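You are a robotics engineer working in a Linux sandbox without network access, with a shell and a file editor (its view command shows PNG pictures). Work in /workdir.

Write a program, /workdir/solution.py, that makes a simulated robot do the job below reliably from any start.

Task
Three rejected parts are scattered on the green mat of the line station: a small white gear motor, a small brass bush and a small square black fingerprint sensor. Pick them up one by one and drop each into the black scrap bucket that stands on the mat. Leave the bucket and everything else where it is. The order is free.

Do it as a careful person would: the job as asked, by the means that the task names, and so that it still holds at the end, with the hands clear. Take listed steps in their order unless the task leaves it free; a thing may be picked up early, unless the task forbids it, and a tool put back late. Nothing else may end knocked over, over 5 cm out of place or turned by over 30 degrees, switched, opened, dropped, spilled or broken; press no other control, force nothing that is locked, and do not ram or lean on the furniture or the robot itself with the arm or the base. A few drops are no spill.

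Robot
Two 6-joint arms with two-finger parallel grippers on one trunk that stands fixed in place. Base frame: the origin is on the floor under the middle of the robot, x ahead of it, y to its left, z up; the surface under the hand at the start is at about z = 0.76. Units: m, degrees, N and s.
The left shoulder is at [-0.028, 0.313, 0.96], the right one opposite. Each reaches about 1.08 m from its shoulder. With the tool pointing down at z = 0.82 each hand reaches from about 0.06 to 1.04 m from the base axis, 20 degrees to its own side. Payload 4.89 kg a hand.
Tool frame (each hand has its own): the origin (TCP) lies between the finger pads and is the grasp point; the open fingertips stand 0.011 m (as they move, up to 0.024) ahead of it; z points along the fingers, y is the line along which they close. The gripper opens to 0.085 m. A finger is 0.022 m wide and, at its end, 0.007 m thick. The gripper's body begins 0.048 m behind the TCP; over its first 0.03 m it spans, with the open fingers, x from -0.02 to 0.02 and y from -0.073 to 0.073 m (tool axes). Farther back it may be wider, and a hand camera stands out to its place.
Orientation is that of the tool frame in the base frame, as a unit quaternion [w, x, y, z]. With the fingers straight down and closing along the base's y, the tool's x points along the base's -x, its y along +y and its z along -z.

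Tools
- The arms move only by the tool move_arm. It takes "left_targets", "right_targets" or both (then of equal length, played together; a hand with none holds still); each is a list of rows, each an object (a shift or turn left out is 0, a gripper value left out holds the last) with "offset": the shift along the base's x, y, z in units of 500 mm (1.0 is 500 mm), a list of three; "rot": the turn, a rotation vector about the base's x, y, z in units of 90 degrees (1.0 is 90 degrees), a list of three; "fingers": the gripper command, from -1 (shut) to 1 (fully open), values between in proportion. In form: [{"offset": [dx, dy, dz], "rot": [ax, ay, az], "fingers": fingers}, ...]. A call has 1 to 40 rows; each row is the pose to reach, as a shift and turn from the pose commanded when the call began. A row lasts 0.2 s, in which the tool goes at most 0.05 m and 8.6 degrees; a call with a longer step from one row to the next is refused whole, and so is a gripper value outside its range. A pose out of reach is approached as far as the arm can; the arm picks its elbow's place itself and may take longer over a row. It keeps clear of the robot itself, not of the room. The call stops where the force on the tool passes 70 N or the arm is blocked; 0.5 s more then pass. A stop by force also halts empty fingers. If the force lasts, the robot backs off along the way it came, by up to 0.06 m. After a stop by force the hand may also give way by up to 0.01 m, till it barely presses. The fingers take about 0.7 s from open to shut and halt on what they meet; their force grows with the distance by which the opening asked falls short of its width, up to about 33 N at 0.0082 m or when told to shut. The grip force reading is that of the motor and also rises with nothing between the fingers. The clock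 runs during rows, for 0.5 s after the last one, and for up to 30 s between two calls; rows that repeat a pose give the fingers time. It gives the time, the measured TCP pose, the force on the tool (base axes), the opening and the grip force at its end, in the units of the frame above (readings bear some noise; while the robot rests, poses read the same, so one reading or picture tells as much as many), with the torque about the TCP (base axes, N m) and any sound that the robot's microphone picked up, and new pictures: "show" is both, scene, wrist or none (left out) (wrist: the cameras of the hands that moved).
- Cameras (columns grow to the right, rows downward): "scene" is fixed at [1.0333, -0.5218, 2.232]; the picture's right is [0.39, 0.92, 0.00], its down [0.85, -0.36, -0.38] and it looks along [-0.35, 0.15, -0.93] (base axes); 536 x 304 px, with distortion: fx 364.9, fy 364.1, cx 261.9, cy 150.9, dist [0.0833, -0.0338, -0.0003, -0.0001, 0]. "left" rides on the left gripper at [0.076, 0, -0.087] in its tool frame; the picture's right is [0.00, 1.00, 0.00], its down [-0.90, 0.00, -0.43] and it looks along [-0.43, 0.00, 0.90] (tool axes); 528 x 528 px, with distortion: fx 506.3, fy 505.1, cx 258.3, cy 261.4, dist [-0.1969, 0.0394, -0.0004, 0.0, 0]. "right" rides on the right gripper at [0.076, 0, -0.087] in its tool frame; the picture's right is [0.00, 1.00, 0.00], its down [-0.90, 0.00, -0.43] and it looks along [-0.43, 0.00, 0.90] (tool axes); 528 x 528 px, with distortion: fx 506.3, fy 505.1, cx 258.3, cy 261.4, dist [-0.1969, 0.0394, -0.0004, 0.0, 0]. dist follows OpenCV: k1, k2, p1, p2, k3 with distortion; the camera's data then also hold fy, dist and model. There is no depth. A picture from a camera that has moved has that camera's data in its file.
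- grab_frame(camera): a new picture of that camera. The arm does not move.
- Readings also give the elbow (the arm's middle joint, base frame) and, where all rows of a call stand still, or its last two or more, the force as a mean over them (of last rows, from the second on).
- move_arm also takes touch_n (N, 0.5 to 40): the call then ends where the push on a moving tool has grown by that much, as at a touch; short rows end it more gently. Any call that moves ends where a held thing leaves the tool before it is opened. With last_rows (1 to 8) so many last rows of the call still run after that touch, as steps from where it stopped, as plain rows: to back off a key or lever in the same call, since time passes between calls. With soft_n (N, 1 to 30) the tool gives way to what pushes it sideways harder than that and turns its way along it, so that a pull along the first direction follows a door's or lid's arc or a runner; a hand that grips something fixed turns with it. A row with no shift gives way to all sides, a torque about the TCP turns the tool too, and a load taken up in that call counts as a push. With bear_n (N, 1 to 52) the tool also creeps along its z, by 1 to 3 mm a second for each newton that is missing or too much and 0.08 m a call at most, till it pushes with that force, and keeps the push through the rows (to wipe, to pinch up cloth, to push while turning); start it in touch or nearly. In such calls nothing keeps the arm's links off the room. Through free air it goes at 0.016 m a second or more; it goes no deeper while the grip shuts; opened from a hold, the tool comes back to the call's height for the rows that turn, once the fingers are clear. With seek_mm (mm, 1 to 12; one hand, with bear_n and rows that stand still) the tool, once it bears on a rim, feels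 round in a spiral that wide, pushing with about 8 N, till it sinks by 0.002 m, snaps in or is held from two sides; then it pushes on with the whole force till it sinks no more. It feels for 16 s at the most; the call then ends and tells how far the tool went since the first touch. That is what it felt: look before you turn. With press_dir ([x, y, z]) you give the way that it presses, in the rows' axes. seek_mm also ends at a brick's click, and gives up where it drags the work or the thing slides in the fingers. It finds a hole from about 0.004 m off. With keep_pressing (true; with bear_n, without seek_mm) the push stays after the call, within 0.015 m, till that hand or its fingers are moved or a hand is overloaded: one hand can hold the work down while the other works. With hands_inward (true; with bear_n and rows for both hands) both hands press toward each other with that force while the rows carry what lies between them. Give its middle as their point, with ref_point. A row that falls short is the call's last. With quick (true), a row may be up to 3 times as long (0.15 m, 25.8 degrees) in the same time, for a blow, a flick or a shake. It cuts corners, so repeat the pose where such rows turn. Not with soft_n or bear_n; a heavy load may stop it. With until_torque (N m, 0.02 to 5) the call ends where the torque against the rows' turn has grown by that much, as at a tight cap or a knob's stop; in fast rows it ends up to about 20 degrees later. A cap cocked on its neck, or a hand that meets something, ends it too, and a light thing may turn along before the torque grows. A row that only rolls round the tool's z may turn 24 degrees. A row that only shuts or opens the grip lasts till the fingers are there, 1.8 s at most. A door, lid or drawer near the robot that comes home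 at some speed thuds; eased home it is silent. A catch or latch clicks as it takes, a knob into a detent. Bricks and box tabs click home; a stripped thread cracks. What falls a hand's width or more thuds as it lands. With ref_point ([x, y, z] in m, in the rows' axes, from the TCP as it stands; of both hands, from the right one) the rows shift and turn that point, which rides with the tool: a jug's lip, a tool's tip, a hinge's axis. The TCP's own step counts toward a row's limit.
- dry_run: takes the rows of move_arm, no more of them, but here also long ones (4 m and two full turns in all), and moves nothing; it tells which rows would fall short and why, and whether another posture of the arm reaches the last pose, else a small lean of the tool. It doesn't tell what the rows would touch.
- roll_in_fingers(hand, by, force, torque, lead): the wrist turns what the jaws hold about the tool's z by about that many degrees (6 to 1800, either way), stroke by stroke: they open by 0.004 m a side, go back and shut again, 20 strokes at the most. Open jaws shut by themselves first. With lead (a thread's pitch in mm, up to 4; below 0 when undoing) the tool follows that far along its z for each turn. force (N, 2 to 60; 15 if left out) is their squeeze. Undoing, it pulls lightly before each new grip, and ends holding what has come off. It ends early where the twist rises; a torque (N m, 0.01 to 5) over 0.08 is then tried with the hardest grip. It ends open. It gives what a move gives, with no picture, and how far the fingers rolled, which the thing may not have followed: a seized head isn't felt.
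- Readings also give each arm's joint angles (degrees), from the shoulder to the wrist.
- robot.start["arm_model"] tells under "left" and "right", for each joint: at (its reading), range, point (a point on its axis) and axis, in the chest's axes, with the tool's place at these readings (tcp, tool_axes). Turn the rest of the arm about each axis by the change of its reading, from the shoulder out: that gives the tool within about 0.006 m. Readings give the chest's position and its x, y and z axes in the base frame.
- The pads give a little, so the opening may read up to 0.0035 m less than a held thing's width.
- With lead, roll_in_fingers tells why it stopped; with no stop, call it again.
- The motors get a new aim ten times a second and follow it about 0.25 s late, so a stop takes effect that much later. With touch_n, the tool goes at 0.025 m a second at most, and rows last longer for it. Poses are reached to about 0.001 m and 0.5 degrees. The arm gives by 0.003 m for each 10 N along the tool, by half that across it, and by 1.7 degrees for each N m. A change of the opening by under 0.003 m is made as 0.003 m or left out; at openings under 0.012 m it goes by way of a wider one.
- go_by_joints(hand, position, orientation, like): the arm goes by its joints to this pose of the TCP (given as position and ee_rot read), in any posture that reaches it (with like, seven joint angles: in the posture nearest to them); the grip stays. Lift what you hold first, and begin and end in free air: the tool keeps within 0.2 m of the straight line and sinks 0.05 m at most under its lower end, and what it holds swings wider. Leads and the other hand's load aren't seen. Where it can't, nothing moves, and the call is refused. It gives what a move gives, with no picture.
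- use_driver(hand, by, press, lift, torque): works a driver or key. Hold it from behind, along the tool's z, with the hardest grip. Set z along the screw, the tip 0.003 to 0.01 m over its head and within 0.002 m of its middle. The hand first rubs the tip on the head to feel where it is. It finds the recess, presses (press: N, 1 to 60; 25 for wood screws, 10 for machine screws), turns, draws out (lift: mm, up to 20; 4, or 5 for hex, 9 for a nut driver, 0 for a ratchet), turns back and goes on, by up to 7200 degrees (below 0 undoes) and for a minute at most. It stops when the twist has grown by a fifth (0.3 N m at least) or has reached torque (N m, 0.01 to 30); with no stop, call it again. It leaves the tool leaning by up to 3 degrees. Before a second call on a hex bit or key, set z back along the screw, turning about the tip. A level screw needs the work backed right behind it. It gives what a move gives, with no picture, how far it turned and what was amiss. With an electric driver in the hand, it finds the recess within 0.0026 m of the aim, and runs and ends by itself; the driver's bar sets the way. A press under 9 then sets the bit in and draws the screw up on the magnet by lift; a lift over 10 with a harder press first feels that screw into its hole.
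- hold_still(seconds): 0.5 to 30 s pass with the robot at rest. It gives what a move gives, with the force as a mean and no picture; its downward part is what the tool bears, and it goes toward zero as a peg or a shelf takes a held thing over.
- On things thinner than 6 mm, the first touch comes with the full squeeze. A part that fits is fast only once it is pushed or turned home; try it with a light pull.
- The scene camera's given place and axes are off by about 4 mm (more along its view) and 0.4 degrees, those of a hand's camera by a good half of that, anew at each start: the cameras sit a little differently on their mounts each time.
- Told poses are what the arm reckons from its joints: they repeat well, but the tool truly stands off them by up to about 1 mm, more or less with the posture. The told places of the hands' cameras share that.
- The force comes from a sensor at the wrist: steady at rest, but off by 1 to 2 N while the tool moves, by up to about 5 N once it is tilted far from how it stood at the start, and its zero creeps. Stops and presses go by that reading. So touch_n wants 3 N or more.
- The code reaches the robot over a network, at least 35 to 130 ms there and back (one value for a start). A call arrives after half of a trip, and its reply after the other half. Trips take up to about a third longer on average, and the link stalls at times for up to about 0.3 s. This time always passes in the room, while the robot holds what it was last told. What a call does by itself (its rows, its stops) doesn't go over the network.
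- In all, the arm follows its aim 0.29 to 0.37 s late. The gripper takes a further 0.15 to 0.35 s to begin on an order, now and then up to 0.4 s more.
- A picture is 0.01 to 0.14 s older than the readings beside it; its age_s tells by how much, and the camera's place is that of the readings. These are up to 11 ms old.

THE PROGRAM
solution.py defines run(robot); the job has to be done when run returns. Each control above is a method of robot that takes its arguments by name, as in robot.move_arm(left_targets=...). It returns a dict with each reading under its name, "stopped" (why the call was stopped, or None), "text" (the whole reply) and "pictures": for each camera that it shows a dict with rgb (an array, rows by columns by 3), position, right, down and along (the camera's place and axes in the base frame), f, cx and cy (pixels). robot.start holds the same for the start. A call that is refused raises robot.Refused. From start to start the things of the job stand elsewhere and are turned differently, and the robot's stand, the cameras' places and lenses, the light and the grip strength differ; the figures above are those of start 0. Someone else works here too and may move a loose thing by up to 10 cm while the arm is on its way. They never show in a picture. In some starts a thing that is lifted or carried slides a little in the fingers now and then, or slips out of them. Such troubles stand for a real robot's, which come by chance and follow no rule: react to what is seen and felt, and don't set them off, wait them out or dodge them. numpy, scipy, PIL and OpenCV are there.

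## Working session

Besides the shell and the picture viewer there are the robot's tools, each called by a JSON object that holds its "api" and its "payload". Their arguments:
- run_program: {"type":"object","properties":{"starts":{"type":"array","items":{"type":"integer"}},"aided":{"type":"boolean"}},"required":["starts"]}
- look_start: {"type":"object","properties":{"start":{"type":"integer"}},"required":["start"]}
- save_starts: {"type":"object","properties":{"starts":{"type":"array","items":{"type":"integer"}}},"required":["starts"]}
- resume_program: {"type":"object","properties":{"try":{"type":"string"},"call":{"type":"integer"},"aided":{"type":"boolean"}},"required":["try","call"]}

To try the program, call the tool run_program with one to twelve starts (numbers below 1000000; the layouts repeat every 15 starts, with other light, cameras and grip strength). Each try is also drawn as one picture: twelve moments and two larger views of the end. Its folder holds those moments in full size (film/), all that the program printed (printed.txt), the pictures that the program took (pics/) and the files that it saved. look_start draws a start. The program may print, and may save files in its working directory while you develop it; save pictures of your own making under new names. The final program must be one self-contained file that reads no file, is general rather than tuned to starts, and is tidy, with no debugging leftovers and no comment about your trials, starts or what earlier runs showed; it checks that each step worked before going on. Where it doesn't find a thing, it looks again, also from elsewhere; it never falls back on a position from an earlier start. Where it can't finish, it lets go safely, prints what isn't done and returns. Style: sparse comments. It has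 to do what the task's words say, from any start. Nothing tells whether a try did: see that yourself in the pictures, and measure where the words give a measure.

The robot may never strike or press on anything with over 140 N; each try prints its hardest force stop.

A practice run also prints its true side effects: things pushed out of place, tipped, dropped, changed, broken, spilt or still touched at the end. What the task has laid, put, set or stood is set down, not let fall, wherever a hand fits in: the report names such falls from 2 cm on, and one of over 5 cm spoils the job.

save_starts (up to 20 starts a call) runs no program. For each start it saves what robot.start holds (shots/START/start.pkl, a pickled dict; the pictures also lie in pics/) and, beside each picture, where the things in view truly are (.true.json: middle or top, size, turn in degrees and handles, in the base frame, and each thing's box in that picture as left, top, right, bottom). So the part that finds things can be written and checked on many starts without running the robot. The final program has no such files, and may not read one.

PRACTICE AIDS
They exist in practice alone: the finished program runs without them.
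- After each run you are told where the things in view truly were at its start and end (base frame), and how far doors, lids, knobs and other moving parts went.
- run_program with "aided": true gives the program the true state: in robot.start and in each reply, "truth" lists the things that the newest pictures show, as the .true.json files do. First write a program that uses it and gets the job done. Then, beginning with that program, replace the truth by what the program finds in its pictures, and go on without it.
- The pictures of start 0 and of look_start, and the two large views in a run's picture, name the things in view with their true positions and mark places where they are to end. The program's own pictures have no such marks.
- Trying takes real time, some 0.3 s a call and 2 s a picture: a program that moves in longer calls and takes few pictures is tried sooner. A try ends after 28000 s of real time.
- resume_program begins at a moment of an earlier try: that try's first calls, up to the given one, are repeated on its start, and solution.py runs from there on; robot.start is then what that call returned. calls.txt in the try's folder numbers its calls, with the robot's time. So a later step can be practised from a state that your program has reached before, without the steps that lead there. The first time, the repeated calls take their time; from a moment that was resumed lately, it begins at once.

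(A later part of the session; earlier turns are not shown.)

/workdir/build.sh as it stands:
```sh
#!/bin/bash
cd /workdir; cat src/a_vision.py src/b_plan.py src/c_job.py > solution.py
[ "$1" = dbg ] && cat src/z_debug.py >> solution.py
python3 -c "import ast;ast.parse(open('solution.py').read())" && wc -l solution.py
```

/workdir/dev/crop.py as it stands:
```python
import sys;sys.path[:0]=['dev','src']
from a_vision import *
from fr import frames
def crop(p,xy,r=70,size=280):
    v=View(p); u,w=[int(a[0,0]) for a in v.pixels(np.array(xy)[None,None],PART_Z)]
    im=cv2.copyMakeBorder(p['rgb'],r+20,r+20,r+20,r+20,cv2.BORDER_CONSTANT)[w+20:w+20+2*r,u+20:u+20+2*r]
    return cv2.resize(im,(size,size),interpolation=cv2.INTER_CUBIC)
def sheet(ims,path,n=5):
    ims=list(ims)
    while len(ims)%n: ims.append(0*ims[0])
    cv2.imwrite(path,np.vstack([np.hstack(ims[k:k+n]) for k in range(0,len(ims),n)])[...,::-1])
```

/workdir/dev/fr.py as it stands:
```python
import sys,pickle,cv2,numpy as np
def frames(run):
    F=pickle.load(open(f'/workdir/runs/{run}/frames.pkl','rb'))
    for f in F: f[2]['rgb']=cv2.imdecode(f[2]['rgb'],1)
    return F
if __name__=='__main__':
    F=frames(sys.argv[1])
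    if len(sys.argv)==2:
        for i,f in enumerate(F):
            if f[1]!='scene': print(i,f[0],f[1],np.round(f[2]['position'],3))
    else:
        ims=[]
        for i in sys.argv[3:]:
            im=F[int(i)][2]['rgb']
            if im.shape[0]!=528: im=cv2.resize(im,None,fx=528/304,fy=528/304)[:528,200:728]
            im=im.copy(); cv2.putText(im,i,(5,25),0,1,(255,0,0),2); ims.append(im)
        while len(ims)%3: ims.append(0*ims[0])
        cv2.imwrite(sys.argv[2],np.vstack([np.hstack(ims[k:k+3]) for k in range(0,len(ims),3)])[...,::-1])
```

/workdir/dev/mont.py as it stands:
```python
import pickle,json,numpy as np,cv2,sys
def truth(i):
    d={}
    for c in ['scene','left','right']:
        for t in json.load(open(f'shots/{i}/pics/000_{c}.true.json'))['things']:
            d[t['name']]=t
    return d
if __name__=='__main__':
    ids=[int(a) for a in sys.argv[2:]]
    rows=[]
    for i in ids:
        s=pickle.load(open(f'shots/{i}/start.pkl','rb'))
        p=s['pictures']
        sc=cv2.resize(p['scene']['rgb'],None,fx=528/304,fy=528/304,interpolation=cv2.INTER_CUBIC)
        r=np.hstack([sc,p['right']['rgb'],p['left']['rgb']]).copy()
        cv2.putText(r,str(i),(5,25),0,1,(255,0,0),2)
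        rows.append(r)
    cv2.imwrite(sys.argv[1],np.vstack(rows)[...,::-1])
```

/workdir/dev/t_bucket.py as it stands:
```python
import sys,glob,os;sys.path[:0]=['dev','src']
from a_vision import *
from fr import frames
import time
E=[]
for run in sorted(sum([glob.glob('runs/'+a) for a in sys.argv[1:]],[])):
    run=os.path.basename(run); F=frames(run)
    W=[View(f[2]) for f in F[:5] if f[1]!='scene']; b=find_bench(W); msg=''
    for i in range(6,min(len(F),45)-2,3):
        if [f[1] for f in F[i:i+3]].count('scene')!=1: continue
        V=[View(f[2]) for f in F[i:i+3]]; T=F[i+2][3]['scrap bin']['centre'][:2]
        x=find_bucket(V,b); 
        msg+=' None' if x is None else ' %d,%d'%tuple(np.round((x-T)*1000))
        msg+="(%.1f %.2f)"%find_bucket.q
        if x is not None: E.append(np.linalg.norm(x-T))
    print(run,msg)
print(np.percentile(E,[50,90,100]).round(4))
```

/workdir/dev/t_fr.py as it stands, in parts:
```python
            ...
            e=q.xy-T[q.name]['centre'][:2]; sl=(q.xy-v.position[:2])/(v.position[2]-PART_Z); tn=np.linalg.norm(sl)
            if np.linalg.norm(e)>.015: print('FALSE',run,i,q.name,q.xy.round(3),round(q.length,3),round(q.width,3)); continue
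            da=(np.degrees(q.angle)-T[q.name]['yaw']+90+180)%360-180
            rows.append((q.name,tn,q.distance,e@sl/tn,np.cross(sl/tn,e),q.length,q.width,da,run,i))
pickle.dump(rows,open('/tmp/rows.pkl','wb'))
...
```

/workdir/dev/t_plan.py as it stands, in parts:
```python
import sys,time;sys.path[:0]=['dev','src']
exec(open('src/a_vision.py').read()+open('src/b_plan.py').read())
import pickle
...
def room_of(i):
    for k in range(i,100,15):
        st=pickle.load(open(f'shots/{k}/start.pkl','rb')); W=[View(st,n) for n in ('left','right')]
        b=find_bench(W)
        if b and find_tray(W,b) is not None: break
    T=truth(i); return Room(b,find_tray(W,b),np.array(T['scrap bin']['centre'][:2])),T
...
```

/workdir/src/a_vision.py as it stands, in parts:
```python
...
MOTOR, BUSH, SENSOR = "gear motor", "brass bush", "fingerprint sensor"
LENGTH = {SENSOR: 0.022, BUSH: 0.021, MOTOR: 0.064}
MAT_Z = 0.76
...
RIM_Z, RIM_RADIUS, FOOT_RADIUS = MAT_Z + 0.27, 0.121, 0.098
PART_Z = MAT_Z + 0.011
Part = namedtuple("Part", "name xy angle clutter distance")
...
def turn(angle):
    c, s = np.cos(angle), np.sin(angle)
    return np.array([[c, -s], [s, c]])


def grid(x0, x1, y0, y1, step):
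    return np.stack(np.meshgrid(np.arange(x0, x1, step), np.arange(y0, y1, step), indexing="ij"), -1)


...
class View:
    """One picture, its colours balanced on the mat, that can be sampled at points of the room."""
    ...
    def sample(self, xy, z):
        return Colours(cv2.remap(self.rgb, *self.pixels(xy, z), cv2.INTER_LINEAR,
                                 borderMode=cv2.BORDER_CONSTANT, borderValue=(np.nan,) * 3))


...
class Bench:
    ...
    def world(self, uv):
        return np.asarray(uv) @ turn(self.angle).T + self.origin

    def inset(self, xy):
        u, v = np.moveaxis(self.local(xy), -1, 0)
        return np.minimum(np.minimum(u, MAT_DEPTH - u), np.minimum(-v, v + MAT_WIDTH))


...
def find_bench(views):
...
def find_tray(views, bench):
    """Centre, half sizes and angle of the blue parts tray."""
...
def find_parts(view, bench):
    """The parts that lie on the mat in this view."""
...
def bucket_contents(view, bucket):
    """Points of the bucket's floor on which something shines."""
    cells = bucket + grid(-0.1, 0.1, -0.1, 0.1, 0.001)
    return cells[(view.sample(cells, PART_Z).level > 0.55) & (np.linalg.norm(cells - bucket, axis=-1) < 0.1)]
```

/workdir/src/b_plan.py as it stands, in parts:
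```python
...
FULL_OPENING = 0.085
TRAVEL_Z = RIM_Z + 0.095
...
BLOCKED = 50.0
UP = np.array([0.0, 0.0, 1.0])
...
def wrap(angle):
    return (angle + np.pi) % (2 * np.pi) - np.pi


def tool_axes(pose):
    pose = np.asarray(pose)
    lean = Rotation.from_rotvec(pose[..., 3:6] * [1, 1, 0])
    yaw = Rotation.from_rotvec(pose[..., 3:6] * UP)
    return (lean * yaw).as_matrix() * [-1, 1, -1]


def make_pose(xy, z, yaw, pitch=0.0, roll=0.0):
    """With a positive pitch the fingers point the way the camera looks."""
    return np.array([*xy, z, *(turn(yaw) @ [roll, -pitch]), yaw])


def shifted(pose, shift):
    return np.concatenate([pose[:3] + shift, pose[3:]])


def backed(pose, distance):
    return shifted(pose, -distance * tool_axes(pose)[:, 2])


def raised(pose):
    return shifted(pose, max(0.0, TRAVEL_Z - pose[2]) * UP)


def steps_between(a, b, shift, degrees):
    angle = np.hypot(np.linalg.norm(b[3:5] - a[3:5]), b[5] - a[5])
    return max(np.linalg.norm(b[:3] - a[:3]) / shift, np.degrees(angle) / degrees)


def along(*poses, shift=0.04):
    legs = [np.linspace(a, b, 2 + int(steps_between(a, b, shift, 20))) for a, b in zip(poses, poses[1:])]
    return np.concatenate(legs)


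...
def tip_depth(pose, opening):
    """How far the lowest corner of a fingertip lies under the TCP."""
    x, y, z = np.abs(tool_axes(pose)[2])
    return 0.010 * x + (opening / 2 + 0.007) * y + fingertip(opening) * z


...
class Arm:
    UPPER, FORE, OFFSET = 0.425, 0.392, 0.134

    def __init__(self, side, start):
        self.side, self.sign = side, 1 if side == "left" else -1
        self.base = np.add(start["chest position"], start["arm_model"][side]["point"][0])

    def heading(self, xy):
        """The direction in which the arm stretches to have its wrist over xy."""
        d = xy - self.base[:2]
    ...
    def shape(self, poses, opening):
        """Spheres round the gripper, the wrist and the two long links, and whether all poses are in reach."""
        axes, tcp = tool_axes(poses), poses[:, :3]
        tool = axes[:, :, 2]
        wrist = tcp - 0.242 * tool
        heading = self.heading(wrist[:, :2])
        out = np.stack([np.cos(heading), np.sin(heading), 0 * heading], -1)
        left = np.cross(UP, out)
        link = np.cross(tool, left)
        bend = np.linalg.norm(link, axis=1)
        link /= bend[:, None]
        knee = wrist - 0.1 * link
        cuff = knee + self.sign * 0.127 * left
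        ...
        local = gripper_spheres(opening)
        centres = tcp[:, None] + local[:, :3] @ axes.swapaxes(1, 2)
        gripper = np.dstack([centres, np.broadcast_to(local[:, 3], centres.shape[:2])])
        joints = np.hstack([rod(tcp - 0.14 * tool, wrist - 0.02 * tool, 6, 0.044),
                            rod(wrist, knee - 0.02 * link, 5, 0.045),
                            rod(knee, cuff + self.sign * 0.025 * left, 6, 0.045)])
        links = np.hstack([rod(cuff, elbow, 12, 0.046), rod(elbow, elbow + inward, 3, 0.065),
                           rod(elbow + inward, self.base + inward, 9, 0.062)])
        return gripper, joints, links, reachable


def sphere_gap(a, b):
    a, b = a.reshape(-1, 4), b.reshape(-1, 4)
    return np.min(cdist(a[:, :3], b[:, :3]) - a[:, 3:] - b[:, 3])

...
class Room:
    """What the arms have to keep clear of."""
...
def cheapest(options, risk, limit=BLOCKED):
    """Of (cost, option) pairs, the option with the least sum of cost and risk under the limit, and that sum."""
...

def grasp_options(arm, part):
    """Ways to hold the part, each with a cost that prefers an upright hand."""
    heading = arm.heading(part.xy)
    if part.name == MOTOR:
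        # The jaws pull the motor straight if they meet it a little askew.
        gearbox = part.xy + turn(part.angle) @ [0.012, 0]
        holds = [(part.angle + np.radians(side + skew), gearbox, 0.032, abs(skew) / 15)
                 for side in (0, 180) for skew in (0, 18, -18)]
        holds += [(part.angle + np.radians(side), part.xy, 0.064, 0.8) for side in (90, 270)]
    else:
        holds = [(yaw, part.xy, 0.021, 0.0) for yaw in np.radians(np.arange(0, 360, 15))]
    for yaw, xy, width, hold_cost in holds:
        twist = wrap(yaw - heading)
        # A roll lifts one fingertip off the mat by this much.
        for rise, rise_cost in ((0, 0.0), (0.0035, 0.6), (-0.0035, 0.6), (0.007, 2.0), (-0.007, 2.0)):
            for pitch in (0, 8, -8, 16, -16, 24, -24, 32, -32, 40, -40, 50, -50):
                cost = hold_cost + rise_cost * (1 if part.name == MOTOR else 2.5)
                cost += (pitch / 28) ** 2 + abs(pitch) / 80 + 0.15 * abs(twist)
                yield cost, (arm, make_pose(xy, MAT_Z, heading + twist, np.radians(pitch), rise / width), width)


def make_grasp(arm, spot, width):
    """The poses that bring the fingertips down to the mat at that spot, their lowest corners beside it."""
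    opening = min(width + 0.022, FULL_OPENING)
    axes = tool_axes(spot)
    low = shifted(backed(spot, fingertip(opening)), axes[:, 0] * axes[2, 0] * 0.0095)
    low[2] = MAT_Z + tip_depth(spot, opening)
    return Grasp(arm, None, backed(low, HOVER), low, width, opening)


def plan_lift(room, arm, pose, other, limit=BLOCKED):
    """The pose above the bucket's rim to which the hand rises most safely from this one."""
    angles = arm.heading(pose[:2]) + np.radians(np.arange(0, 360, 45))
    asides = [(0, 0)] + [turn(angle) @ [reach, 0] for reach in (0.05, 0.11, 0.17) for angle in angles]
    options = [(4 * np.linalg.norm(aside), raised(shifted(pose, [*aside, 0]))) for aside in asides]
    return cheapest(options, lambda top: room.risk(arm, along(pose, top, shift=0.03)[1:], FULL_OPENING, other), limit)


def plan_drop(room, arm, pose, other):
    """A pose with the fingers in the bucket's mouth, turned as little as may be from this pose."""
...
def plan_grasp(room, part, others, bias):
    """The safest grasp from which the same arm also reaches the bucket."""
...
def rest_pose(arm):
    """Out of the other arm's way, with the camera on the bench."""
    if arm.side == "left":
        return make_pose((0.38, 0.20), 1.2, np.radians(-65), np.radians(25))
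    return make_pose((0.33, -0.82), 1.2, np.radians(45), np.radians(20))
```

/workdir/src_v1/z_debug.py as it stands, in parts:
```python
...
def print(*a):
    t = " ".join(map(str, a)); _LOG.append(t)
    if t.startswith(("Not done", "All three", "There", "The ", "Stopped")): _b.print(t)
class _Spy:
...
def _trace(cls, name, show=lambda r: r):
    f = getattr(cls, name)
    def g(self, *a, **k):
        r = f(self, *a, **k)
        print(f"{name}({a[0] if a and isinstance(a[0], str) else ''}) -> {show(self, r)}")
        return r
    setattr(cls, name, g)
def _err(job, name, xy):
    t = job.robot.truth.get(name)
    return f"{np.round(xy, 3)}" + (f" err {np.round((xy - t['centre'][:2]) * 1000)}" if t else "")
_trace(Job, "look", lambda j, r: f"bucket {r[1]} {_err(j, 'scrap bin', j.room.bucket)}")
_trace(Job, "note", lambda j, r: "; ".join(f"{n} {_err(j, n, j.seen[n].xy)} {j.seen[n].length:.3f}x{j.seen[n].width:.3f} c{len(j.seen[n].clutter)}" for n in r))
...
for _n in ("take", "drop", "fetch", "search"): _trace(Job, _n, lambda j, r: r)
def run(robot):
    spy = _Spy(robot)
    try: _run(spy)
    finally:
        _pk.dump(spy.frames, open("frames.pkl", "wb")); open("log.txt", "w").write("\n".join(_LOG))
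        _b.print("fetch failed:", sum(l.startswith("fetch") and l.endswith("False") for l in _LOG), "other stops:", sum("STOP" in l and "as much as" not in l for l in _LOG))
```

```bash
cd /workdir && python3 - <<'E'
s=open('src/b_plan.py').read()
def rep(a,b):
    global s
    assert s.count(a)==1,a
    s=s.replace(a,b)
rep('''        holds = [(part.angle + np.radians(side + skew), gearbox, 0.032, abs(skew) / 15)
                 for side in (0, 180) for skew in (0, 18, -18)]
''','''        holds = [(part.angle + np.radians(side + skew), gearbox, 0.032 + abs(skew) / 4000, abs(skew) / 12)
                 for side in (0, 180) for skew in (0, 16, -16, 32, -32)]
''')
open('src/b_plan.py','w').write(s)
E
export OMP_NUM_THREADS=1 OPENBLAS_NUM_THREADS=1; cat > /tmp/map.py <<'E'
import sys;sys.path[:0]=['dev']
from t_plan import *
i=int(sys.argv[1]); n={'m':MOTOR,'b':BUSH}[sys.argv[2]]; room,T=room_of(i); rng=np.random.default_rng(0)
x0,x1,y0,y1,st=map(float,sys.argv[3:8])
for x in np.arange(x1,x0,-st):
    row=''
    for y in np.arange(y1,y0,-st):
        xy=np.array([x,y]); r=.018 if n==MOTOR else .01
        c,h,a=room.tray; tg=np.linalg.norm(np.maximum(np.abs((xy-c)@turn(a))-h+.008,0))
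        if room.bench.inset(xy)<r: row+=' '
        elif tg<r: row+='T'
        elif np.linalg.norm(xy-room.bucket)<.098+r: row+='B'
        else:
            g=plan_grasp(room,Part(n,xy,rng.uniform(0,7),(),0),others,lambda a,p:0)
            row+='X' if g is None else g.arm.side[0].replace('r','.')
    print('%.2f'%x,row,flush=True)
E
(python3 /tmp/map.py 5 m .62 .89 -.5 -.05 .025 > /tmp/r0.txt & python3 /tmp/map.py 5 b .33 .89 -.75 .04 .04 > /tmp/r1.txt; wait); cat /tmp/r0.txt /tmp/r1.txt
```

```text
0.89                   
0.86 TTTTXXXXXXXX......
0.84 TTTTXXl.llXX......
0.81 TTTT.lll.lll......
0.79 TTTTXXlllll.......
0.76 TTTTXllllll.......
0.74 TTTTTlllllll......
0.71 TTTTTllllll.......
0.69 TTTTTllllll.XXX...
0.66 XXXllllllllXXXXX..
0.64 llllllllllXBBBBBB.
0.89  XXXTXXXXXXXXXXX    
0.85  TTTTXlll...........
0.81  TTTTl.ll...........
0.77  XTTTlllll..........
0.73  XTTTlllll..........
0.69  .TTTlllll..........
0.65  .llllllllBB........
0.61  ...lllllBBBB.......
0.57  ...llllBBBBBB......
0.53  ...lll.BBBBBB......
0.49  ........BBBB.......
0.45  .........BB........
0.41  ...................
0.37  ...................
0.33                 ....
```

```bash
cd /workdir && python3 - <<'E'
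s=open('src/b_plan.py').read()
def rep(a,b):
    global s
    assert s.count(a)==1,a
    s=s.replace(a,b)
a=s.index("def grasp_options"); b=s.index("def make_grasp")
s=s[:a]+'''def holds_of(part):
    """Cost, yaw, place and width of each way to set the jaws on the part."""
    if part.name != MOTOR:
        return [(3.0 * abs(off), yaw, part.xy + turn(yaw) @ [0.007 * off, 0], 0.021)
                for yaw in np.radians(np.arange(0, 360, 15)) for off in (0, 1, -1)]
    # The jaws pull the gearbox straight if they meet it askew.
    gearbox = part.xy + turn(part.angle) @ [0.012, 0]
    across = [(abs(skew) / 12, part.angle + np.radians(side + skew), gearbox, 0.032 + abs(skew) / 4000)
              for side in (0, 180) for skew in (0, 16, -16, 32, -32)]
    return across + [(0.8, part.angle + np.radians(side), part.xy, LENGTH[MOTOR]) for side in (90, 270)]


def grasp_options(arm, part):
    """Ways to hold the part, each with a cost that prefers an upright hand."""
    heading = arm.heading(part.xy)
    # Rolls are given by how far they lift one fingertip off the mat.
    rolls = {0: 0.0, 0.0035: 0.6, -0.0035: 0.6, 0.007: 2.0, -0.007: 2.0}
    if part.name != MOTOR:
        rolls = {0: 0.0, 0.003: 1.5, -0.003: 1.5}
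    for hold_cost, yaw, xy, width in holds_of(part):
        twist = wrap(yaw - heading)
        for rise, roll_cost in rolls.items():
            for pitch in (0, 8, -8, 16, -16, 24, -24, 32, -32, 40, -40, 50, -50):
                cost = hold_cost + roll_cost + (pitch / 28) ** 2 + abs(pitch) / 80 + 0.15 * abs(twist)
                yield cost, (arm, make_pose(xy, MAT_Z, heading + twist, np.radians(pitch), rise / width), width)


'''+s[b:]
open('src/b_plan.py','w').write(s)
E
cat > src/c_job.py <<'E'


# ---------------------------------------------------------------- doing

def finger_command(opening):
    return float(np.clip(2 * opening / FULL_OPENING - 1, -1, 1))


class Job:
    def __init__(self, robot):
        self.robot, self.state = robot, robot.start
        self.left, self.right = self.arms = [Arm(side, robot.start) for side in ("left", "right")]
        self.room = None
        self.todo = [SENSOR, BUSH, MOTOR]
        self.seen = {}
        self.last_place = {}
        self.misses = []
        self.scrap = np.empty((0, 2))
        self.next_viewpoint = 0

    # moving

    def pose(self, arm):
        w, x, y, z = self.state[arm.side + "_ee_rot"]
        axes = Rotation.from_quat([x, y, z, w]).as_matrix()
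        position = np.array(self.state[arm.side + "_position"])
        lean = np.cross(-UP, axes[:, 2])
        lean /= np.sinc(np.arccos(np.clip(-axes[2, 2], -1, 1)) / np.pi)
        spin = Rotation.from_rotvec(-lean).apply(-axes[:, 0])
        heading = arm.heading((position - arm.HAND * axes[:, 2])[:2])
        return np.array([*position, *lean[:2], heading + wrap(np.arctan2(spin[1], spin[0]) - heading)])

    def opening(self, arm):
        return self.state[arm.side + "_opening"]

    def partner(self, arm):
        return self.left if arm is self.right else self.right

    def obstacle(self, arm):
        """The other arm as it stands."""
        return self.partner(arm).bulk(self.pose(self.partner(arm)))

    def resting(self):
        """For each arm, the other one at its rest."""
        return {self.partner(arm): arm.bulk(rest_pose(arm)) for arm in self.arms}

    def command(self, arm, rows, **options):
        """False if the robot refused or stopped the call."""
        try:
            self.state = self.robot.move_arm(**{arm.side + "_targets": rows}, **options)
        except self.robot.Refused as refusal:
            print(f"The robot refused a move: {refusal}")
            return False
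        return not self.state["stopped"]

    def set_fingers(self, arm, opening):
        self.command(arm, [{"fingers": finger_command(opening)}])

    def play(self, arm, poses, opening=None, **options):
        """Run through the poses, a row for each."""
        while len(poses):
            start = self.pose(arm)
            count = min(40, 1 + np.sum(np.abs(poses[1:, 5] - start[5]) < 2.0))
            turns = Rotation.from_matrix(tool_axes(poses[:count]) @ tool_axes(start).T).as_rotvec()
            rows = [{"offset": ((pose[:3] - start[:3]) / 0.5).tolist(), "rot": (rot / (np.pi / 2)).tolist()}
                    for pose, rot in zip(poses, turns)]
            if opening is not None:
                rows[0]["fingers"] = finger_command(opening)
            if not self.command(arm, rows, **options):
                return False
            poses = poses[count:]
        return True

    def move(self, arm, *goals, stride=0.04, **options):
        """Go through the goals, easing in and out of each leg. True if the last one was reached."""
        poses, start = [], self.pose(arm)
        for goal in goals:
            count = int(np.ceil(steps_between(start, goal, stride, 8)))
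            speeds = np.array([1 / 3, 2 / 3] + [1] * (count - 2) + [2 / 3, 1 / 3] if count > 1 else [1])
            poses += [start + t * (goal - start) for t in np.cumsum(speeds) / speeds.sum()]
            start = goal
        return self.play(arm, np.array(poses + [start]), **options) and self.is_at(arm, start)

    def is_at(self, arm, pose, shift=0.004, degrees=2):
        return steps_between(self.pose(arm), pose, shift, degrees) < 1

    def route(self, arm, goal):
        """Goals that lead up past the bucket's rim and over to the goal, or None if there is no clear way."""
        pose, other = self.pose(arm), self.obstacle(arm)
        lift = []
        if pose[2] < TRAVEL_Z - 0.01:
            top = plan_lift(self.room, arm, pose, other, limit=np.inf)[0]
            pose = raised(pose) if top is None else top
            lift = [pose]
        inward = arm.base[:2] + ([0.42, -0.3] if arm is self.left else [0.42, 0])
        middle = make_pose(inward, TRAVEL_Z + 0.03, (pose[5] + goal[5]) / 2)
        ways = [(0, [goal]), (2, [middle, goal])]
        way = cheapest(ways, lambda goals: self.room.risk(arm, along(pose, *goals)[1:], FULL_OPENING, other))[0]
        return way and lift + way

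    def travel(self, arm, goal, **options):
        if self.is_at(arm, goal):
            return True
        goals = self.route(arm, goal)
        return goals is not None and self.move(arm, *goals, **options)

    def park(self, arm):
        return self.travel(arm, rest_pose(arm), opening=FULL_OPENING)

    # looking

    def photograph(self, camera):
        return View(self.robot.grab_frame(camera=camera), camera)

    def note(self, *views):
        """Record the parts that these views show, each from the nearest camera; return their names."""
        parts = [part for view in views for part in find_parts(view, self.room.bench)]
        parts = {part.name: part for part in sorted(parts, key=lambda part: -part.distance)}
        self.seen.update(parts)
        return set(parts)

    def look(self, arm):
        """Find the bucket anew with all three cameras, and return this hand's view."""
        views = [self.photograph(camera) for camera in (arm.side, self.partner(arm).side, "scene")]
        bucket = find_bucket(views, self.room.bench, self.room.bucket)
        if bucket is not None:
            moved = np.linalg.norm(bucket - self.room.bucket) > 0.015
            self.room.bucket = bucket if moved else (2 * self.room.bucket + bucket) / 3
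        return views[0]

    def survey(self):
        """Find the bench, the tray and the bucket from high over the front of the bench."""
        views = [View(self.robot.start, arm.side) for arm in self.arms]
        for x, y in ((0.33, -0.62), (0.27, -0.5), (0.42, -0.72)):
            for arm, xy in ((self.right, (x, y)), (self.left, (x + 0.03, -0.1))):
                self.move(arm, make_pose(xy, 1.26, 0), opening=FULL_OPENING)
            views += [self.photograph(arm.side) for arm in self.arms]
            bench = find_bench(views)
            bucket = bench and find_bucket(views + [self.photograph("scene")], bench)
            if bucket is not None:
                self.room = Room(bench, find_tray(views, bench), bucket)
                self.note(*views)
                return True
        return False

    def look_from(self, xy, z, yaw):
        """The view of whichever hand gets there best, or None."""
        options = []
        for arm in self.arms:
            heading = arm.heading(xy)
            away = np.linalg.norm(self.pose(arm)[:2] - xy)
            for twist in (0, 0.8, -0.8):
                for lean in (0, 15):
                    pose = make_pose(xy, z, heading, np.radians(lean))
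                    pose[5] = heading + wrap(yaw + twist - heading)
                    options.append((abs(twist) + lean / 15 + away, (arm, pose)))
        others = self.resting()
        best = cheapest(options, lambda o: self.room.risk(o[0], o[1][None], FULL_OPENING, others[o[0]]))[0]
        if best and self.park(self.partner(best[0])) and self.travel(*best, opening=FULL_OPENING):
            return self.look(best[0])
        return None

    def viewpoints(self, near):
        """Places and headings for the camera: first by that place, then on round the bucket and over all the mat."""
        bench, bucket = self.room.bench, self.room.bucket
        if near is not None:
            angle = np.arctan2(*(bucket - near)[::-1])
            back = max(0.05, 0.18 - np.linalg.norm(bucket - near))
            yield near - turn(angle) @ [back, 0], TRAVEL_Z, angle
        tour = [(bucket + turn(a) @ [0.21, 0], TRAVEL_Z + 0.03, a + np.pi) for a in np.radians([-90, -30, 30, 90, 150, -150])]
        tour += [(bench.world((0.06, v)), 1.24, 0.0) for v in (-0.88, -0.52, -0.16)]
        tour += [(bench.world((0.36, v)), TRAVEL_Z, 0.0) for v in (-0.14, -0.4, -0.64, -0.88)]
        tour += [(bench.world((0.05, v)), TRAVEL_Z, 0.0) for v in (-0.95, -0.7, -0.42, -0.15)]
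        for _ in tour:
            self.next_viewpoint += 1
            yield tour[(self.next_viewpoint - 1) % len(tour)]

    def search(self, name):
        views = (self.look_from(*viewpoint) for viewpoint in self.viewpoints(self.last_place.get(name)))
        return any(name in self.note(view) for view in views if view)

    def new_scrap(self):
        """Look into the bucket. True if something lies there that did not before."""
        heading = self.right.heading(self.room.bucket)
        view = self.look_from(self.room.bucket - turn(heading) @ [0.02, 0], TRAVEL_Z, heading)
        if view is None:
            return False
        before, self.scrap = self.scrap, bucket_contents(view, self.room.bucket)
        return np.sum(np.all(cdist(self.scrap, before) > 0.008, axis=1)) >= 25

    # handling

    def plan(self, name, current=None):
        """A grasp unlike those that failed, and like the current one if that still does."""
        def unlike(a, b):
            return np.linalg.norm(a[3:5] - b[3:5]) + abs(a[5] - b[5])

        def bias(arm, pose):
            cost = sum(1.5 * max(0, 1 - unlike(pose, miss.low) / 0.6) for miss in self.misses
                       if miss.arm is arm and np.linalg.norm(miss.low[:2] - pose[:2]) < 0.04)
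            if current:
                cost += min(3 * unlike(pose, current.low), 1.5) if arm is current.arm else 2
            return cost

        return plan_grasp(self.room, self.seen[name], self.resting(), bias)

    def can_cut_across(self, grasp):
        """Whether the hand is near enough to go straight to its place over the part."""
        def risk(start):
            path = along(start, grasp.hover, shift=0.03)[1:]
            return self.room.risk(grasp.arm, path, FULL_OPENING, self.obstacle(grasp.arm))

        near = any(self.is_at(grasp.arm, pose, 0.11, 30) for pose in (grasp.top, grasp.hover))
        return near and risk(self.pose(grasp.arm)) < min(risk(grasp.top) + 1, BLOCKED)

    def approach(self, name):
        """Bring a hand over the part, planning anew after each look. Returns the grasp that a close look confirms."""
        grasp, close = None, False
        for _ in range(8):
            grasp = self.plan(name, grasp)
            if grasp is None:
                print(f"There is no clear way to the {name} where it was seen.")
                return None
            arm = grasp.arm
            if close and self.is_at(arm, grasp.hover, 0.015, 12):
                return grasp
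            if not self.park(self.partner(arm)):
                break
            close = self.can_cut_across(grasp)
            go, goal = (self.move, grasp.hover) if close else (self.travel, grasp.top)
            if not go(arm, goal, opening=FULL_OPENING) or (name not in self.note(self.look(arm)) and close):
                break
        self.misses.append(grasp)
        return None

    def holding(self, grasp):
        return 0.3 * grasp.width < self.opening(grasp.arm) < grasp.width + 0.012

    def take(self, grasp, part):
        """Feel down to the mat round the part, grip it and lift it."""
        arm = grasp.arm
        self.set_fingers(arm, grasp.opening)
        if not self.move(arm, grasp.hover, backed(grasp.low, 0.032), stride=0.025):
            return False
        if self.photograph(arm.side).sample(part.xy + grid(-0.008, 0.008, -0.008, 0.008, 0.001), PART_Z).green.mean() > 0.9:
            print(f"The {part.name} no longer lies where it was seen.")
            return False
        self.move(arm, backed(grasp.low, -0.006), stride=0.003, touch_n=4)
        pose = self.pose(arm)
        if abs(pose[2] - grasp.low[2]) > 0.007:
            return False
        swing = max(0, tip_depth(pose, grasp.width) - tip_depth(pose, grasp.opening))
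        self.move(arm, shifted(pose, (swing + 0.002) * UP))
        self.set_fingers(arm, 0)
        return self.holding(grasp) and self.move(arm, grasp.hover, stride=0.02) and self.holding(grasp)

    def carry(self, grasp):
        """Bring the part into the bucket's mouth."""
        arm = grasp.arm
        self.move(arm, grasp.top, stride=0.03)
        for _ in range(4):
            aim = self.room.bucket
            goal = plan_drop(self.room, arm, raised(self.pose(arm)), self.obstacle(arm))[0]
            if goal is None or not self.holding(grasp):
                return False
            if self.travel(arm, raised(goal), stride=0.03):
                self.look(arm)
                if np.linalg.norm(self.room.bucket - aim) < 0.015 and self.move(arm, goal, stride=0.02, touch_n=8):
                    return self.holding(grasp)
        return False

    def put_back(self, grasp):
        """Set the held part down by where it lay, or failing that on whatever is under the hand."""
        arm = grasp.arm
        if self.travel(arm, grasp.top):
            self.move(arm, grasp.hover)
        pose = self.pose(arm)
        self.move(arm, shifted(pose, (grasp.low[2] - pose[2]) * UP), stride=0.005, touch_n=5)
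        self.set_fingers(arm, grasp.opening)
        self.move(arm, pose)

    def fetch(self, name):
        """One try at getting the part into the bucket."""
        grasp = self.approach(name)
        part = self.seen.pop(name)
        self.last_place[name] = part.xy
        if grasp is None:
            return False
        arm = grasp.arm
        if not self.take(grasp, part):
            self.misses.append(grasp)
            if self.holding(grasp) and self.pose(arm)[2] > grasp.low[2] + 0.02 and self.state[arm.side + "_finger_force"] > 5:
                self.put_back(grasp)
            self.set_fingers(arm, grasp.opening)
            self.move(arm, grasp.hover, stride=0.02)
            return False
        if self.carry(grasp):
            self.set_fingers(arm, FULL_OPENING)
            landed = "thud" in self.state["text"]
            return self.new_scrap() or landed
        if self.holding(grasp):
            self.misses.append(grasp)
            self.put_back(grasp)
            return False
        print(f"The {name} slipped out of the fingers.")
        self.last_place[name] = place = self.pose(arm)[:2]
        return np.linalg.norm(place - self.room.bucket) < RIM_RADIUS + 0.03 and self.new_scrap()

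    def clear_away(self, name):
        for _ in range(4):
            if name not in self.seen and not self.search(name):
                return name in self.last_place and self.new_scrap()
            if self.fetch(name):
                return True
        return False

    def work(self):
        if not self.survey():
            print("Not done: the bench and its scrap bucket were not found.")
            return
        for _ in range(3):
            self.todo = [name for name in self.todo if not self.clear_away(name)]
        if not all([self.park(arm) for arm in self.arms]):
            print("A hand could not be brought to its rest.")
        print("Not done: " + ", ".join(self.todo) if self.todo else "All three parts are in the scrap bucket.")


def run(robot):
    Job(robot).work()
E
python3 - <<'E'
s=open('/workdir/src/b_plan.py').read()
def rep(a,b):
    global s
    assert s.count(a)==1,a
    s=s.replace(a,b)
rep("UPPER, FORE, OFFSET = 0.425, 0.392, 0.134","UPPER, FORE, OFFSET, HAND = 0.425, 0.392, 0.134, 0.242")
rep("tcp - 0.242 * tool","tcp - self.HAND * tool")
rep("""        return gripper, joints, links, reachable
""","""        return gripper, joints, links, reachable

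    def bulk(self, pose):
        spheres = np.hstack(self.shape(pose[None], FULL_OPENING)[:3])[0]
        return spheres[spheres[:, 3] > 0.02]
""")
open('/workdir/src/b_plan.py','w').write(s)

s=open('/workdir/src/z_debug.py').read()
a=s.index('_trace(Job, "look"'); b=s.index('def run(robot):\n    spy')
s=s[:a]+'''_trace(Job, "look", lambda j, r: f"#{len(j.robot.frames) - 3} bucket {_err(j, 'scrap bin', j.room.bucket)}")
_trace(Job, "note", lambda j, r: "; ".join(f"{n} {_err(j, n, j.seen[n].xy)} a{np.degrees(j.seen[n].angle):.0f} c{len(j.seen[n].clutter)}" for n in r))
_trace(Job, "plan", lambda j, g: g and f"{g.arm.side} {np.round(g.low[:3], 3)} yaw {np.degrees(g.low[5]):.0f} lean {np.degrees(turn(-g.low[5]) @ g.low[3:5]).round()} w {g.width}")
_trace(Job, "survey", lambda j, r: r and f"{j.room.bench.origin.round(3)} {np.degrees(j.room.bench.angle):.1f} {_err(j, 'scrap bin', j.room.bucket)}")
_trace(Job, "new_scrap", lambda j, r: f"{r} {len(j.scrap)}")
for _n in ("take", "carry", "fetch", "search", "put_back"): _trace(Job, _n, lambda j, r: r)
_fb = find_bucket
def find_bucket(*a):
    r = _fb(*a)
    if r is None: print("   bucket not seen")
    return r
'''+s[b:]
s=s.replace('("Not done", "All three", "There", "The ", "Stopped")','("Not done", "All three", "There", "The ", "A hand")')
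open('/workdir/src/z_debug.py','w').write(s)
E
sed -i 's/View(f\[2\])/View({"pictures":{f[1]:f[2]}},f[1])/g; s/v=View(p)/v=View({"pictures":{c:p}},c)/' dev/t_fr.py dev/t_bucket.py
sed -i 's/v=View(p)/v=View({"pictures":{"scene":p}},"scene")/' dev/crop.py
sed -i 's/,round(q.length,3),round(q.width,3))/)/; s/q.length,q.width,da/0,0,da/' dev/t_fr.py
sed -i 's/^        msg+="(%.1f.*$//' dev/t_bucket.py
./build.sh dbg; export OMP_NUM_THREADS=1; (python3 dev/t_fr.py '008_*' 2>&1 | grep -v "Deprec\|rows.app" > /tmp/r0.txt & python3 dev/t_bucket.py '007_*' '008_*' > /tmp/r1.txt; wait); cat /tmp/r0.txt /tmp/r1.txt
```

```text
936 solution.py
FALSE 008_start5 84 fingerprint sensor [0.742 0.013]
FALSE 008_start5 120 fingerprint sensor [0.737 0.013]
gear motor
  tan 0-0.2 near 1 n=1 along 4.4+-0.0 across -1.0+-0.0 len 0.000-0.000 wid 0.000-0.000 ang 0
  tan 0-0.2 near 0 n=9 along -0.7+-1.8 across -0.3+-1.7 len 0.000-0.000 wid 0.000-0.000 ang 1
  tan 0.2-0.4 near 1 n=1 along -0.6+-0.0 across 1.4+-0.0 len 0.000-0.000 wid 0.000-0.000 ang 1
  tan 0.2-0.4 near 0 n=16 along 0.9+-1.7 across -0.1+-2.5 len 0.000-0.000 wid 0.000-0.000 ang 3
  tan 0.4-0.6 near 1 n=8 along 2.2+-3.1 across 0.2+-2.2 len 0.000-0.000 wid 0.000-0.000 ang 5
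  tan 0.4-0.6 near 0 n=11 along 0.0+-2.1 across 1.9+-2.0 len 0.000-0.000 wid 0.000-0.000 ang 4
  tan 0.6-0.8 near 1 n=2 along 2.2+-1.2 across -0.9+-0.3 len 0.000-0.000 wid 0.000-0.000 ang 0
  tan 0.6-0.8 near 0 n=11 along 0.9+-2.9 across -2.0+-3.6 len 0.000-0.000 wid 0.000-0.000 ang 7
  tan 0.8-1.1 near 1 n=1 along -1.7+-0.0 across -1.9+-0.0 len 0.000-0.000 wid 0.000-0.000 ang 0
  tan 0.8-1.1 near 0 n=8 along 1.2+-4.2 across -0.1+-1.9 len 0.000-0.000 wid 0.000-0.000 ang 5
  tan 1.1-3 near 1 n=1 along 5.6+-0.0 across -2.6+-0.0 len 0.000-0.000 wid 0.000-0.000 ang 12
  tan 1.1-3 near 0 n=32 along 9.0+-3.3 across -3.9+-1.4 len 0.000-0.000 wid 0.000-0.000 ang 12
brass bush
  tan 0-0.2 near 0 n=10 along 0.1+-1.4 across -0.1+-2.2 len 0.000-0.000 wid 0.000-0.000 
  tan 0.2-0.4 near 1 n=7 along 1.2+-1.9 across 0.3+-1.9 len 0.000-0.000 wid 0.000-0.000 
  tan 0.2-0.4 near 0 n=20 along 0.4+-2.3 across 0.2+-2.8 len 0.000-0.000 wid 0.000-0.000 
  tan 0.4-0.6 near 1 n=3 along -1.2+-0.9 across 2.0+-1.9 len 0.000-0.000 wid 0.000-0.000 
  tan 0.4-0.6 near 0 n=16 along -0.3+-2.9 across 0.0+-2.7 len 0.000-0.000 wid 0.000-0.000 
  tan 0.6-0.8 near 1 n=2 along -0.5+-0.8 across -1.6+-0.9 len 0.000-0.000 wid 0.000-0.000 
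  tan 0.6-0.8 near 0 n=6 along 0.4+-2.4 across 1.2+-2.0 len 0.000-0.000 wid 0.000-0.000 
  tan 0.8-1.1 near 1 n=1 along 1.4+-0.0 across -0.0+-0.0 len 0.000-0.000 wid 0.000-0.000 
  tan 0.8-1.1 near 0 n=39 along 2.3+-3.7 across 0.7+-2.5 len 0.000-0.000 wid 0.000-0.000 
  tan 1.1-3 near 1 n=1 along 0.1+-0.0 across -1.4+-0.0 len 0.000-0.000 wid 0.000-0.000 
  tan 1.1-3 near 0 n=5 along 0.6+-0.2 across 3.7+-0.0 len 0.000-0.000 wid 0.000-0.000 
fingerprint sensor
  tan 0-0.2 near 0 n=18 along 0.1+-2.1 across 0.2+-2.1 len 0.000-0.000 wid 0.000-0.000 
  tan 0.2-0.4 near 1 n=15 along 0.3+-2.0 across 0.0+-1.9 len 0.000-0.000 wid 0.000-0.000 
  tan 0.2-0.4 near 0 n=9 along -1.6+-2.4 across -0.4+-2.5 len 0.000-0.000 wid 0.000-0.000 
  tan 0.4-0.6 near 0 n=9 along 0.3+-3.0 across 0.1+-2.2 len 0.000-0.000 wid 0.000-0.000 
  tan 0.6-0.8 near 0 n=7 along -0.2+-1.3 across 2.7+-0.4 len 0.000-0.000 wid 0.000-0.000 
  tan 0.8-1.1 near 0 n=3 along -2.7+-0.0 across 1.3+-0.0 len 0.000-0.000 wid 0.000-0.000 
007_start0  2,-1 None 2,-1 2,-1 2,-1 2,-1 2,-1 2,-1 2,-1 2,-1 2,-1
008_start1  -3,-1 -3,-1 -3,-1 0,2 -3,2 -3,2 0,2 -3,2 0,2
008_start10  0,0 0,0 3,-3 0,0 3,0 3,-3 3,-3 3,-3 3,-3
008_start11  4,1 4,4 4,1 4,1 4,1 4,1 4,1 4,1 4,1
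008_start12  -7,1 -7,4 -7,1 -7,1 -7,1 -7,1 -10,1 -10,1 -7,1
008_start2  -3,-3 -6,0 -3,0 -3,-3 -6,0 -3,0 -6,0 -6,0 -6,0
008_start3  6,-4 6,-4 6,-7 6,-4 6,-7 6,-7 6,-7 6,-7 6,-7
008_start4  3,1 0,4 3,1 3,1 3,1 3,1 3,1 3,1 3,1 3,1 3,1 3,1
008_start5  0,2 0,2 3,-7 3,-10 3,-10 3,-10 3,-10 0,2 0,-1 0,2 0,-1 3,-7 0,-7
008_start6  -2,3 -2,3 -2,3 -2,3 -2,3 -2,3 -2,3 -2,3 -2,3
008_start7  1,-5 4,-8 1,-2 1,-5 1,-5 1,-5 1,-5 1,-5 1,-5
008_start8  4,-6 4,-6 4,-6 7,-6 7,-6 7,-6 7,-6 4,-6 4,-6 4,-6 4,-6 7,-6 4,-6
008_start9  2,3 2,3 5,0 5,0 5,3 5,0 5,0 5,0 5,0
[0.0041 0.0092 0.0102]
```

```bash
cd /workdir && python3 - <<'E'
s=open('/workdir/src/c_job.py').read()
a=s.index("        if not self.take(grasp, part):"); b=s.index("    def clear_away")
s=s[:a]+'''        lifted = self.take(grasp, part)
        if lifted and self.carry(grasp):
            self.set_fingers(arm, FULL_OPENING)
            landed = "thud" in self.state["text"]
            return self.new_scrap() or landed
        if lifted and not self.holding(grasp):
            print(f"The {name} slipped out of the fingers.")
            self.last_place[name] = place = self.pose(arm)[:2]
            return np.linalg.norm(place - self.room.bucket) < RIM_RADIUS + 0.03 and self.new_scrap()
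        self.misses.append(grasp)
        if self.holding(grasp):
            self.put_back(grasp)
        else:
            self.set_fingers(arm, grasp.opening)
            self.move(arm, grasp.hover, stride=0.02)
        return False

'''+s[b:]
open('/workdir/src/c_job.py','w').write(s)
E
./build.sh dbg; python3 - <<'E'
import sys;sys.path[:0]=['dev','src']
from crop import *
F=frames('008_start5')
sheet([crop(F[i][2],(.74,.013),70,500) for i in (84,120)],'/tmp/m.png',2)
E
```

```text
934 solution.py
```

View /tmp/m.png

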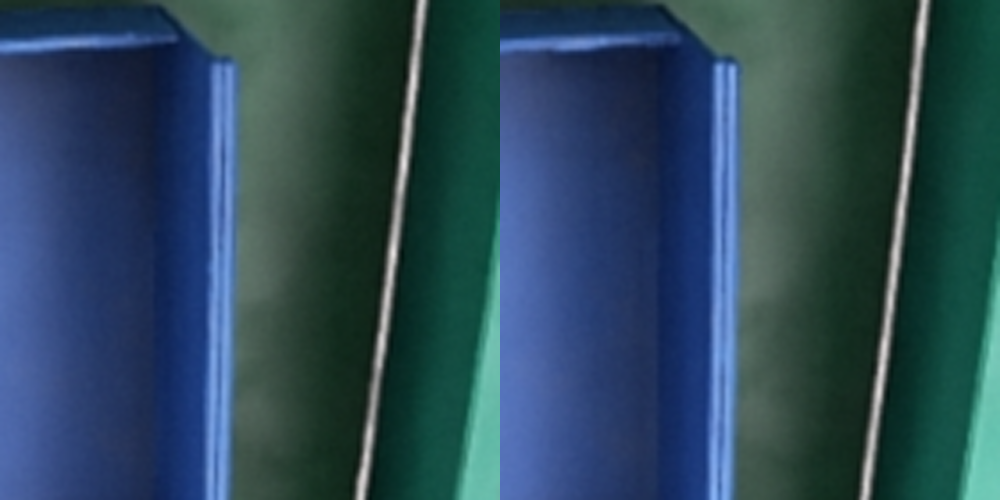

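{"api": "run_program", "payload": {"starts": [5,13,14,8], "aided": true}}

```text
start 5: the program ran to its end; ended at 134 s after 87 calls; force stops 0; side effects: none; picture: runs/009_start5/film.png
truly, at the start (base frame, m): gear motor middle [0.768, -0.216, 0.771], turned -38.0 degrees; scrap bin middle [0.549, -0.38, 0.895], turned 97.0 degrees; brass bush middle [0.429, -0.165, 0.768], turned 116.0 degrees; fingerprint sensor middle [0.434, -0.648, 0.766], turned 88.0 degrees
truly, at the end (base frame, m): gear motor middle [0.586, -0.377, 0.78], turned 126.0 degrees; scrap bin middle [0.549, -0.38, 0.895], turned 97.0 degrees; brass bush middle [0.48, -0.426, 0.772], turned 79.0 degrees; fingerprint sensor middle [0.625, -0.404, 0.77], turned 124.0 degrees
All three parts are in the scrap bucket.
fetch failed: 0 other stops: 0

start 13: the program ran to its end; ended at 145 s after 89 calls; force stops 0; side effects: none; picture: runs/009_start13/film.png
truly, at the start (base frame, m): gear motor middle [0.377, -0.051, 0.771], turned 15.0 degrees; scrap bin middle [0.509, -0.26, 0.895], turned -69.0 degrees; brass bush middle [0.611, -0.003, 0.768], turned -69.0 degrees; fingerprint sensor middle [0.63, -0.449, 0.766], turned 29.0 degrees
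truly, at the end (base frame, m): gear motor middle [0.524, -0.252, 0.78], turned -173.0 degrees; scrap bin middle [0.509, -0.26, 0.895], turned -69.0 degrees; brass bush middle [0.5, -0.207, 0.772], turned 57.0 degrees; fingerprint sensor middle [0.559, -0.297, 0.77], turned 27.0 degrees
All three parts are in the scrap bucket.
fetch failed: 0 other stops: 0

start 14: the program ran to its end; ended at 160 s after 103 calls; force stops 0; side effects: none; picture: runs/009_start14/film.png
truly, at the start (base frame, m): gear motor middle [0.405, -0.182, 0.771], turned 9.0 degrees; scrap bin middle [0.541, -0.441, 0.895], turned -91.0 degrees; brass bush middle [0.466, -0.052, 0.768], turned -160.0 degrees; fingerprint sensor middle [0.392, -0.524, 0.766], turned -84.0 degrees
truly, at the end (base frame, m): gear motor middle [0.51, -0.412, 0.796], turned 37.0 degrees; scrap bin middle [0.541, -0.441, 0.895], turned -91.0 degrees; brass bush middle [0.539, -0.441, 0.772], turned 165.0 degrees; fingerprint sensor middle [0.521, -0.506, 0.77], turned -17.0 degrees
The gear motor slipped out of the fingers.
All three parts are in the scrap bucket.
fetch failed: 1 other stops: 1

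start 8: the program ran to its end; ended at 160 s after 104 calls; force stops 0; side effects: none; picture: runs/009_start8/film.png
truly, at the start (base frame, m): gear motor middle [0.723, -0.47, 0.771], turned -129.0 degrees; scrap bin middle [0.425, -0.535, 0.895], turned -86.0 degrees; brass bush middle [0.454, -0.165, 0.768], turned 9.0 degrees; fingerprint sensor middle [0.594, -0.811, 0.766], turned -113.0 degrees
truly, at the end (base frame, m): gear motor middle [0.465, -0.504, 0.775], turned 12.0 degrees; scrap bin middle [0.425, -0.535, 0.895], turned -86.0 degrees; brass bush middle [0.42, -0.524, 0.772], turned 43.0 degrees; fingerprint sensor middle [0.401, -0.56, 0.77], turned -95.0 degrees
The fingerprint sensor no longer lies where it was seen.
All three parts are in the scrap bucket.
fetch failed: 1 other stops: 0
```

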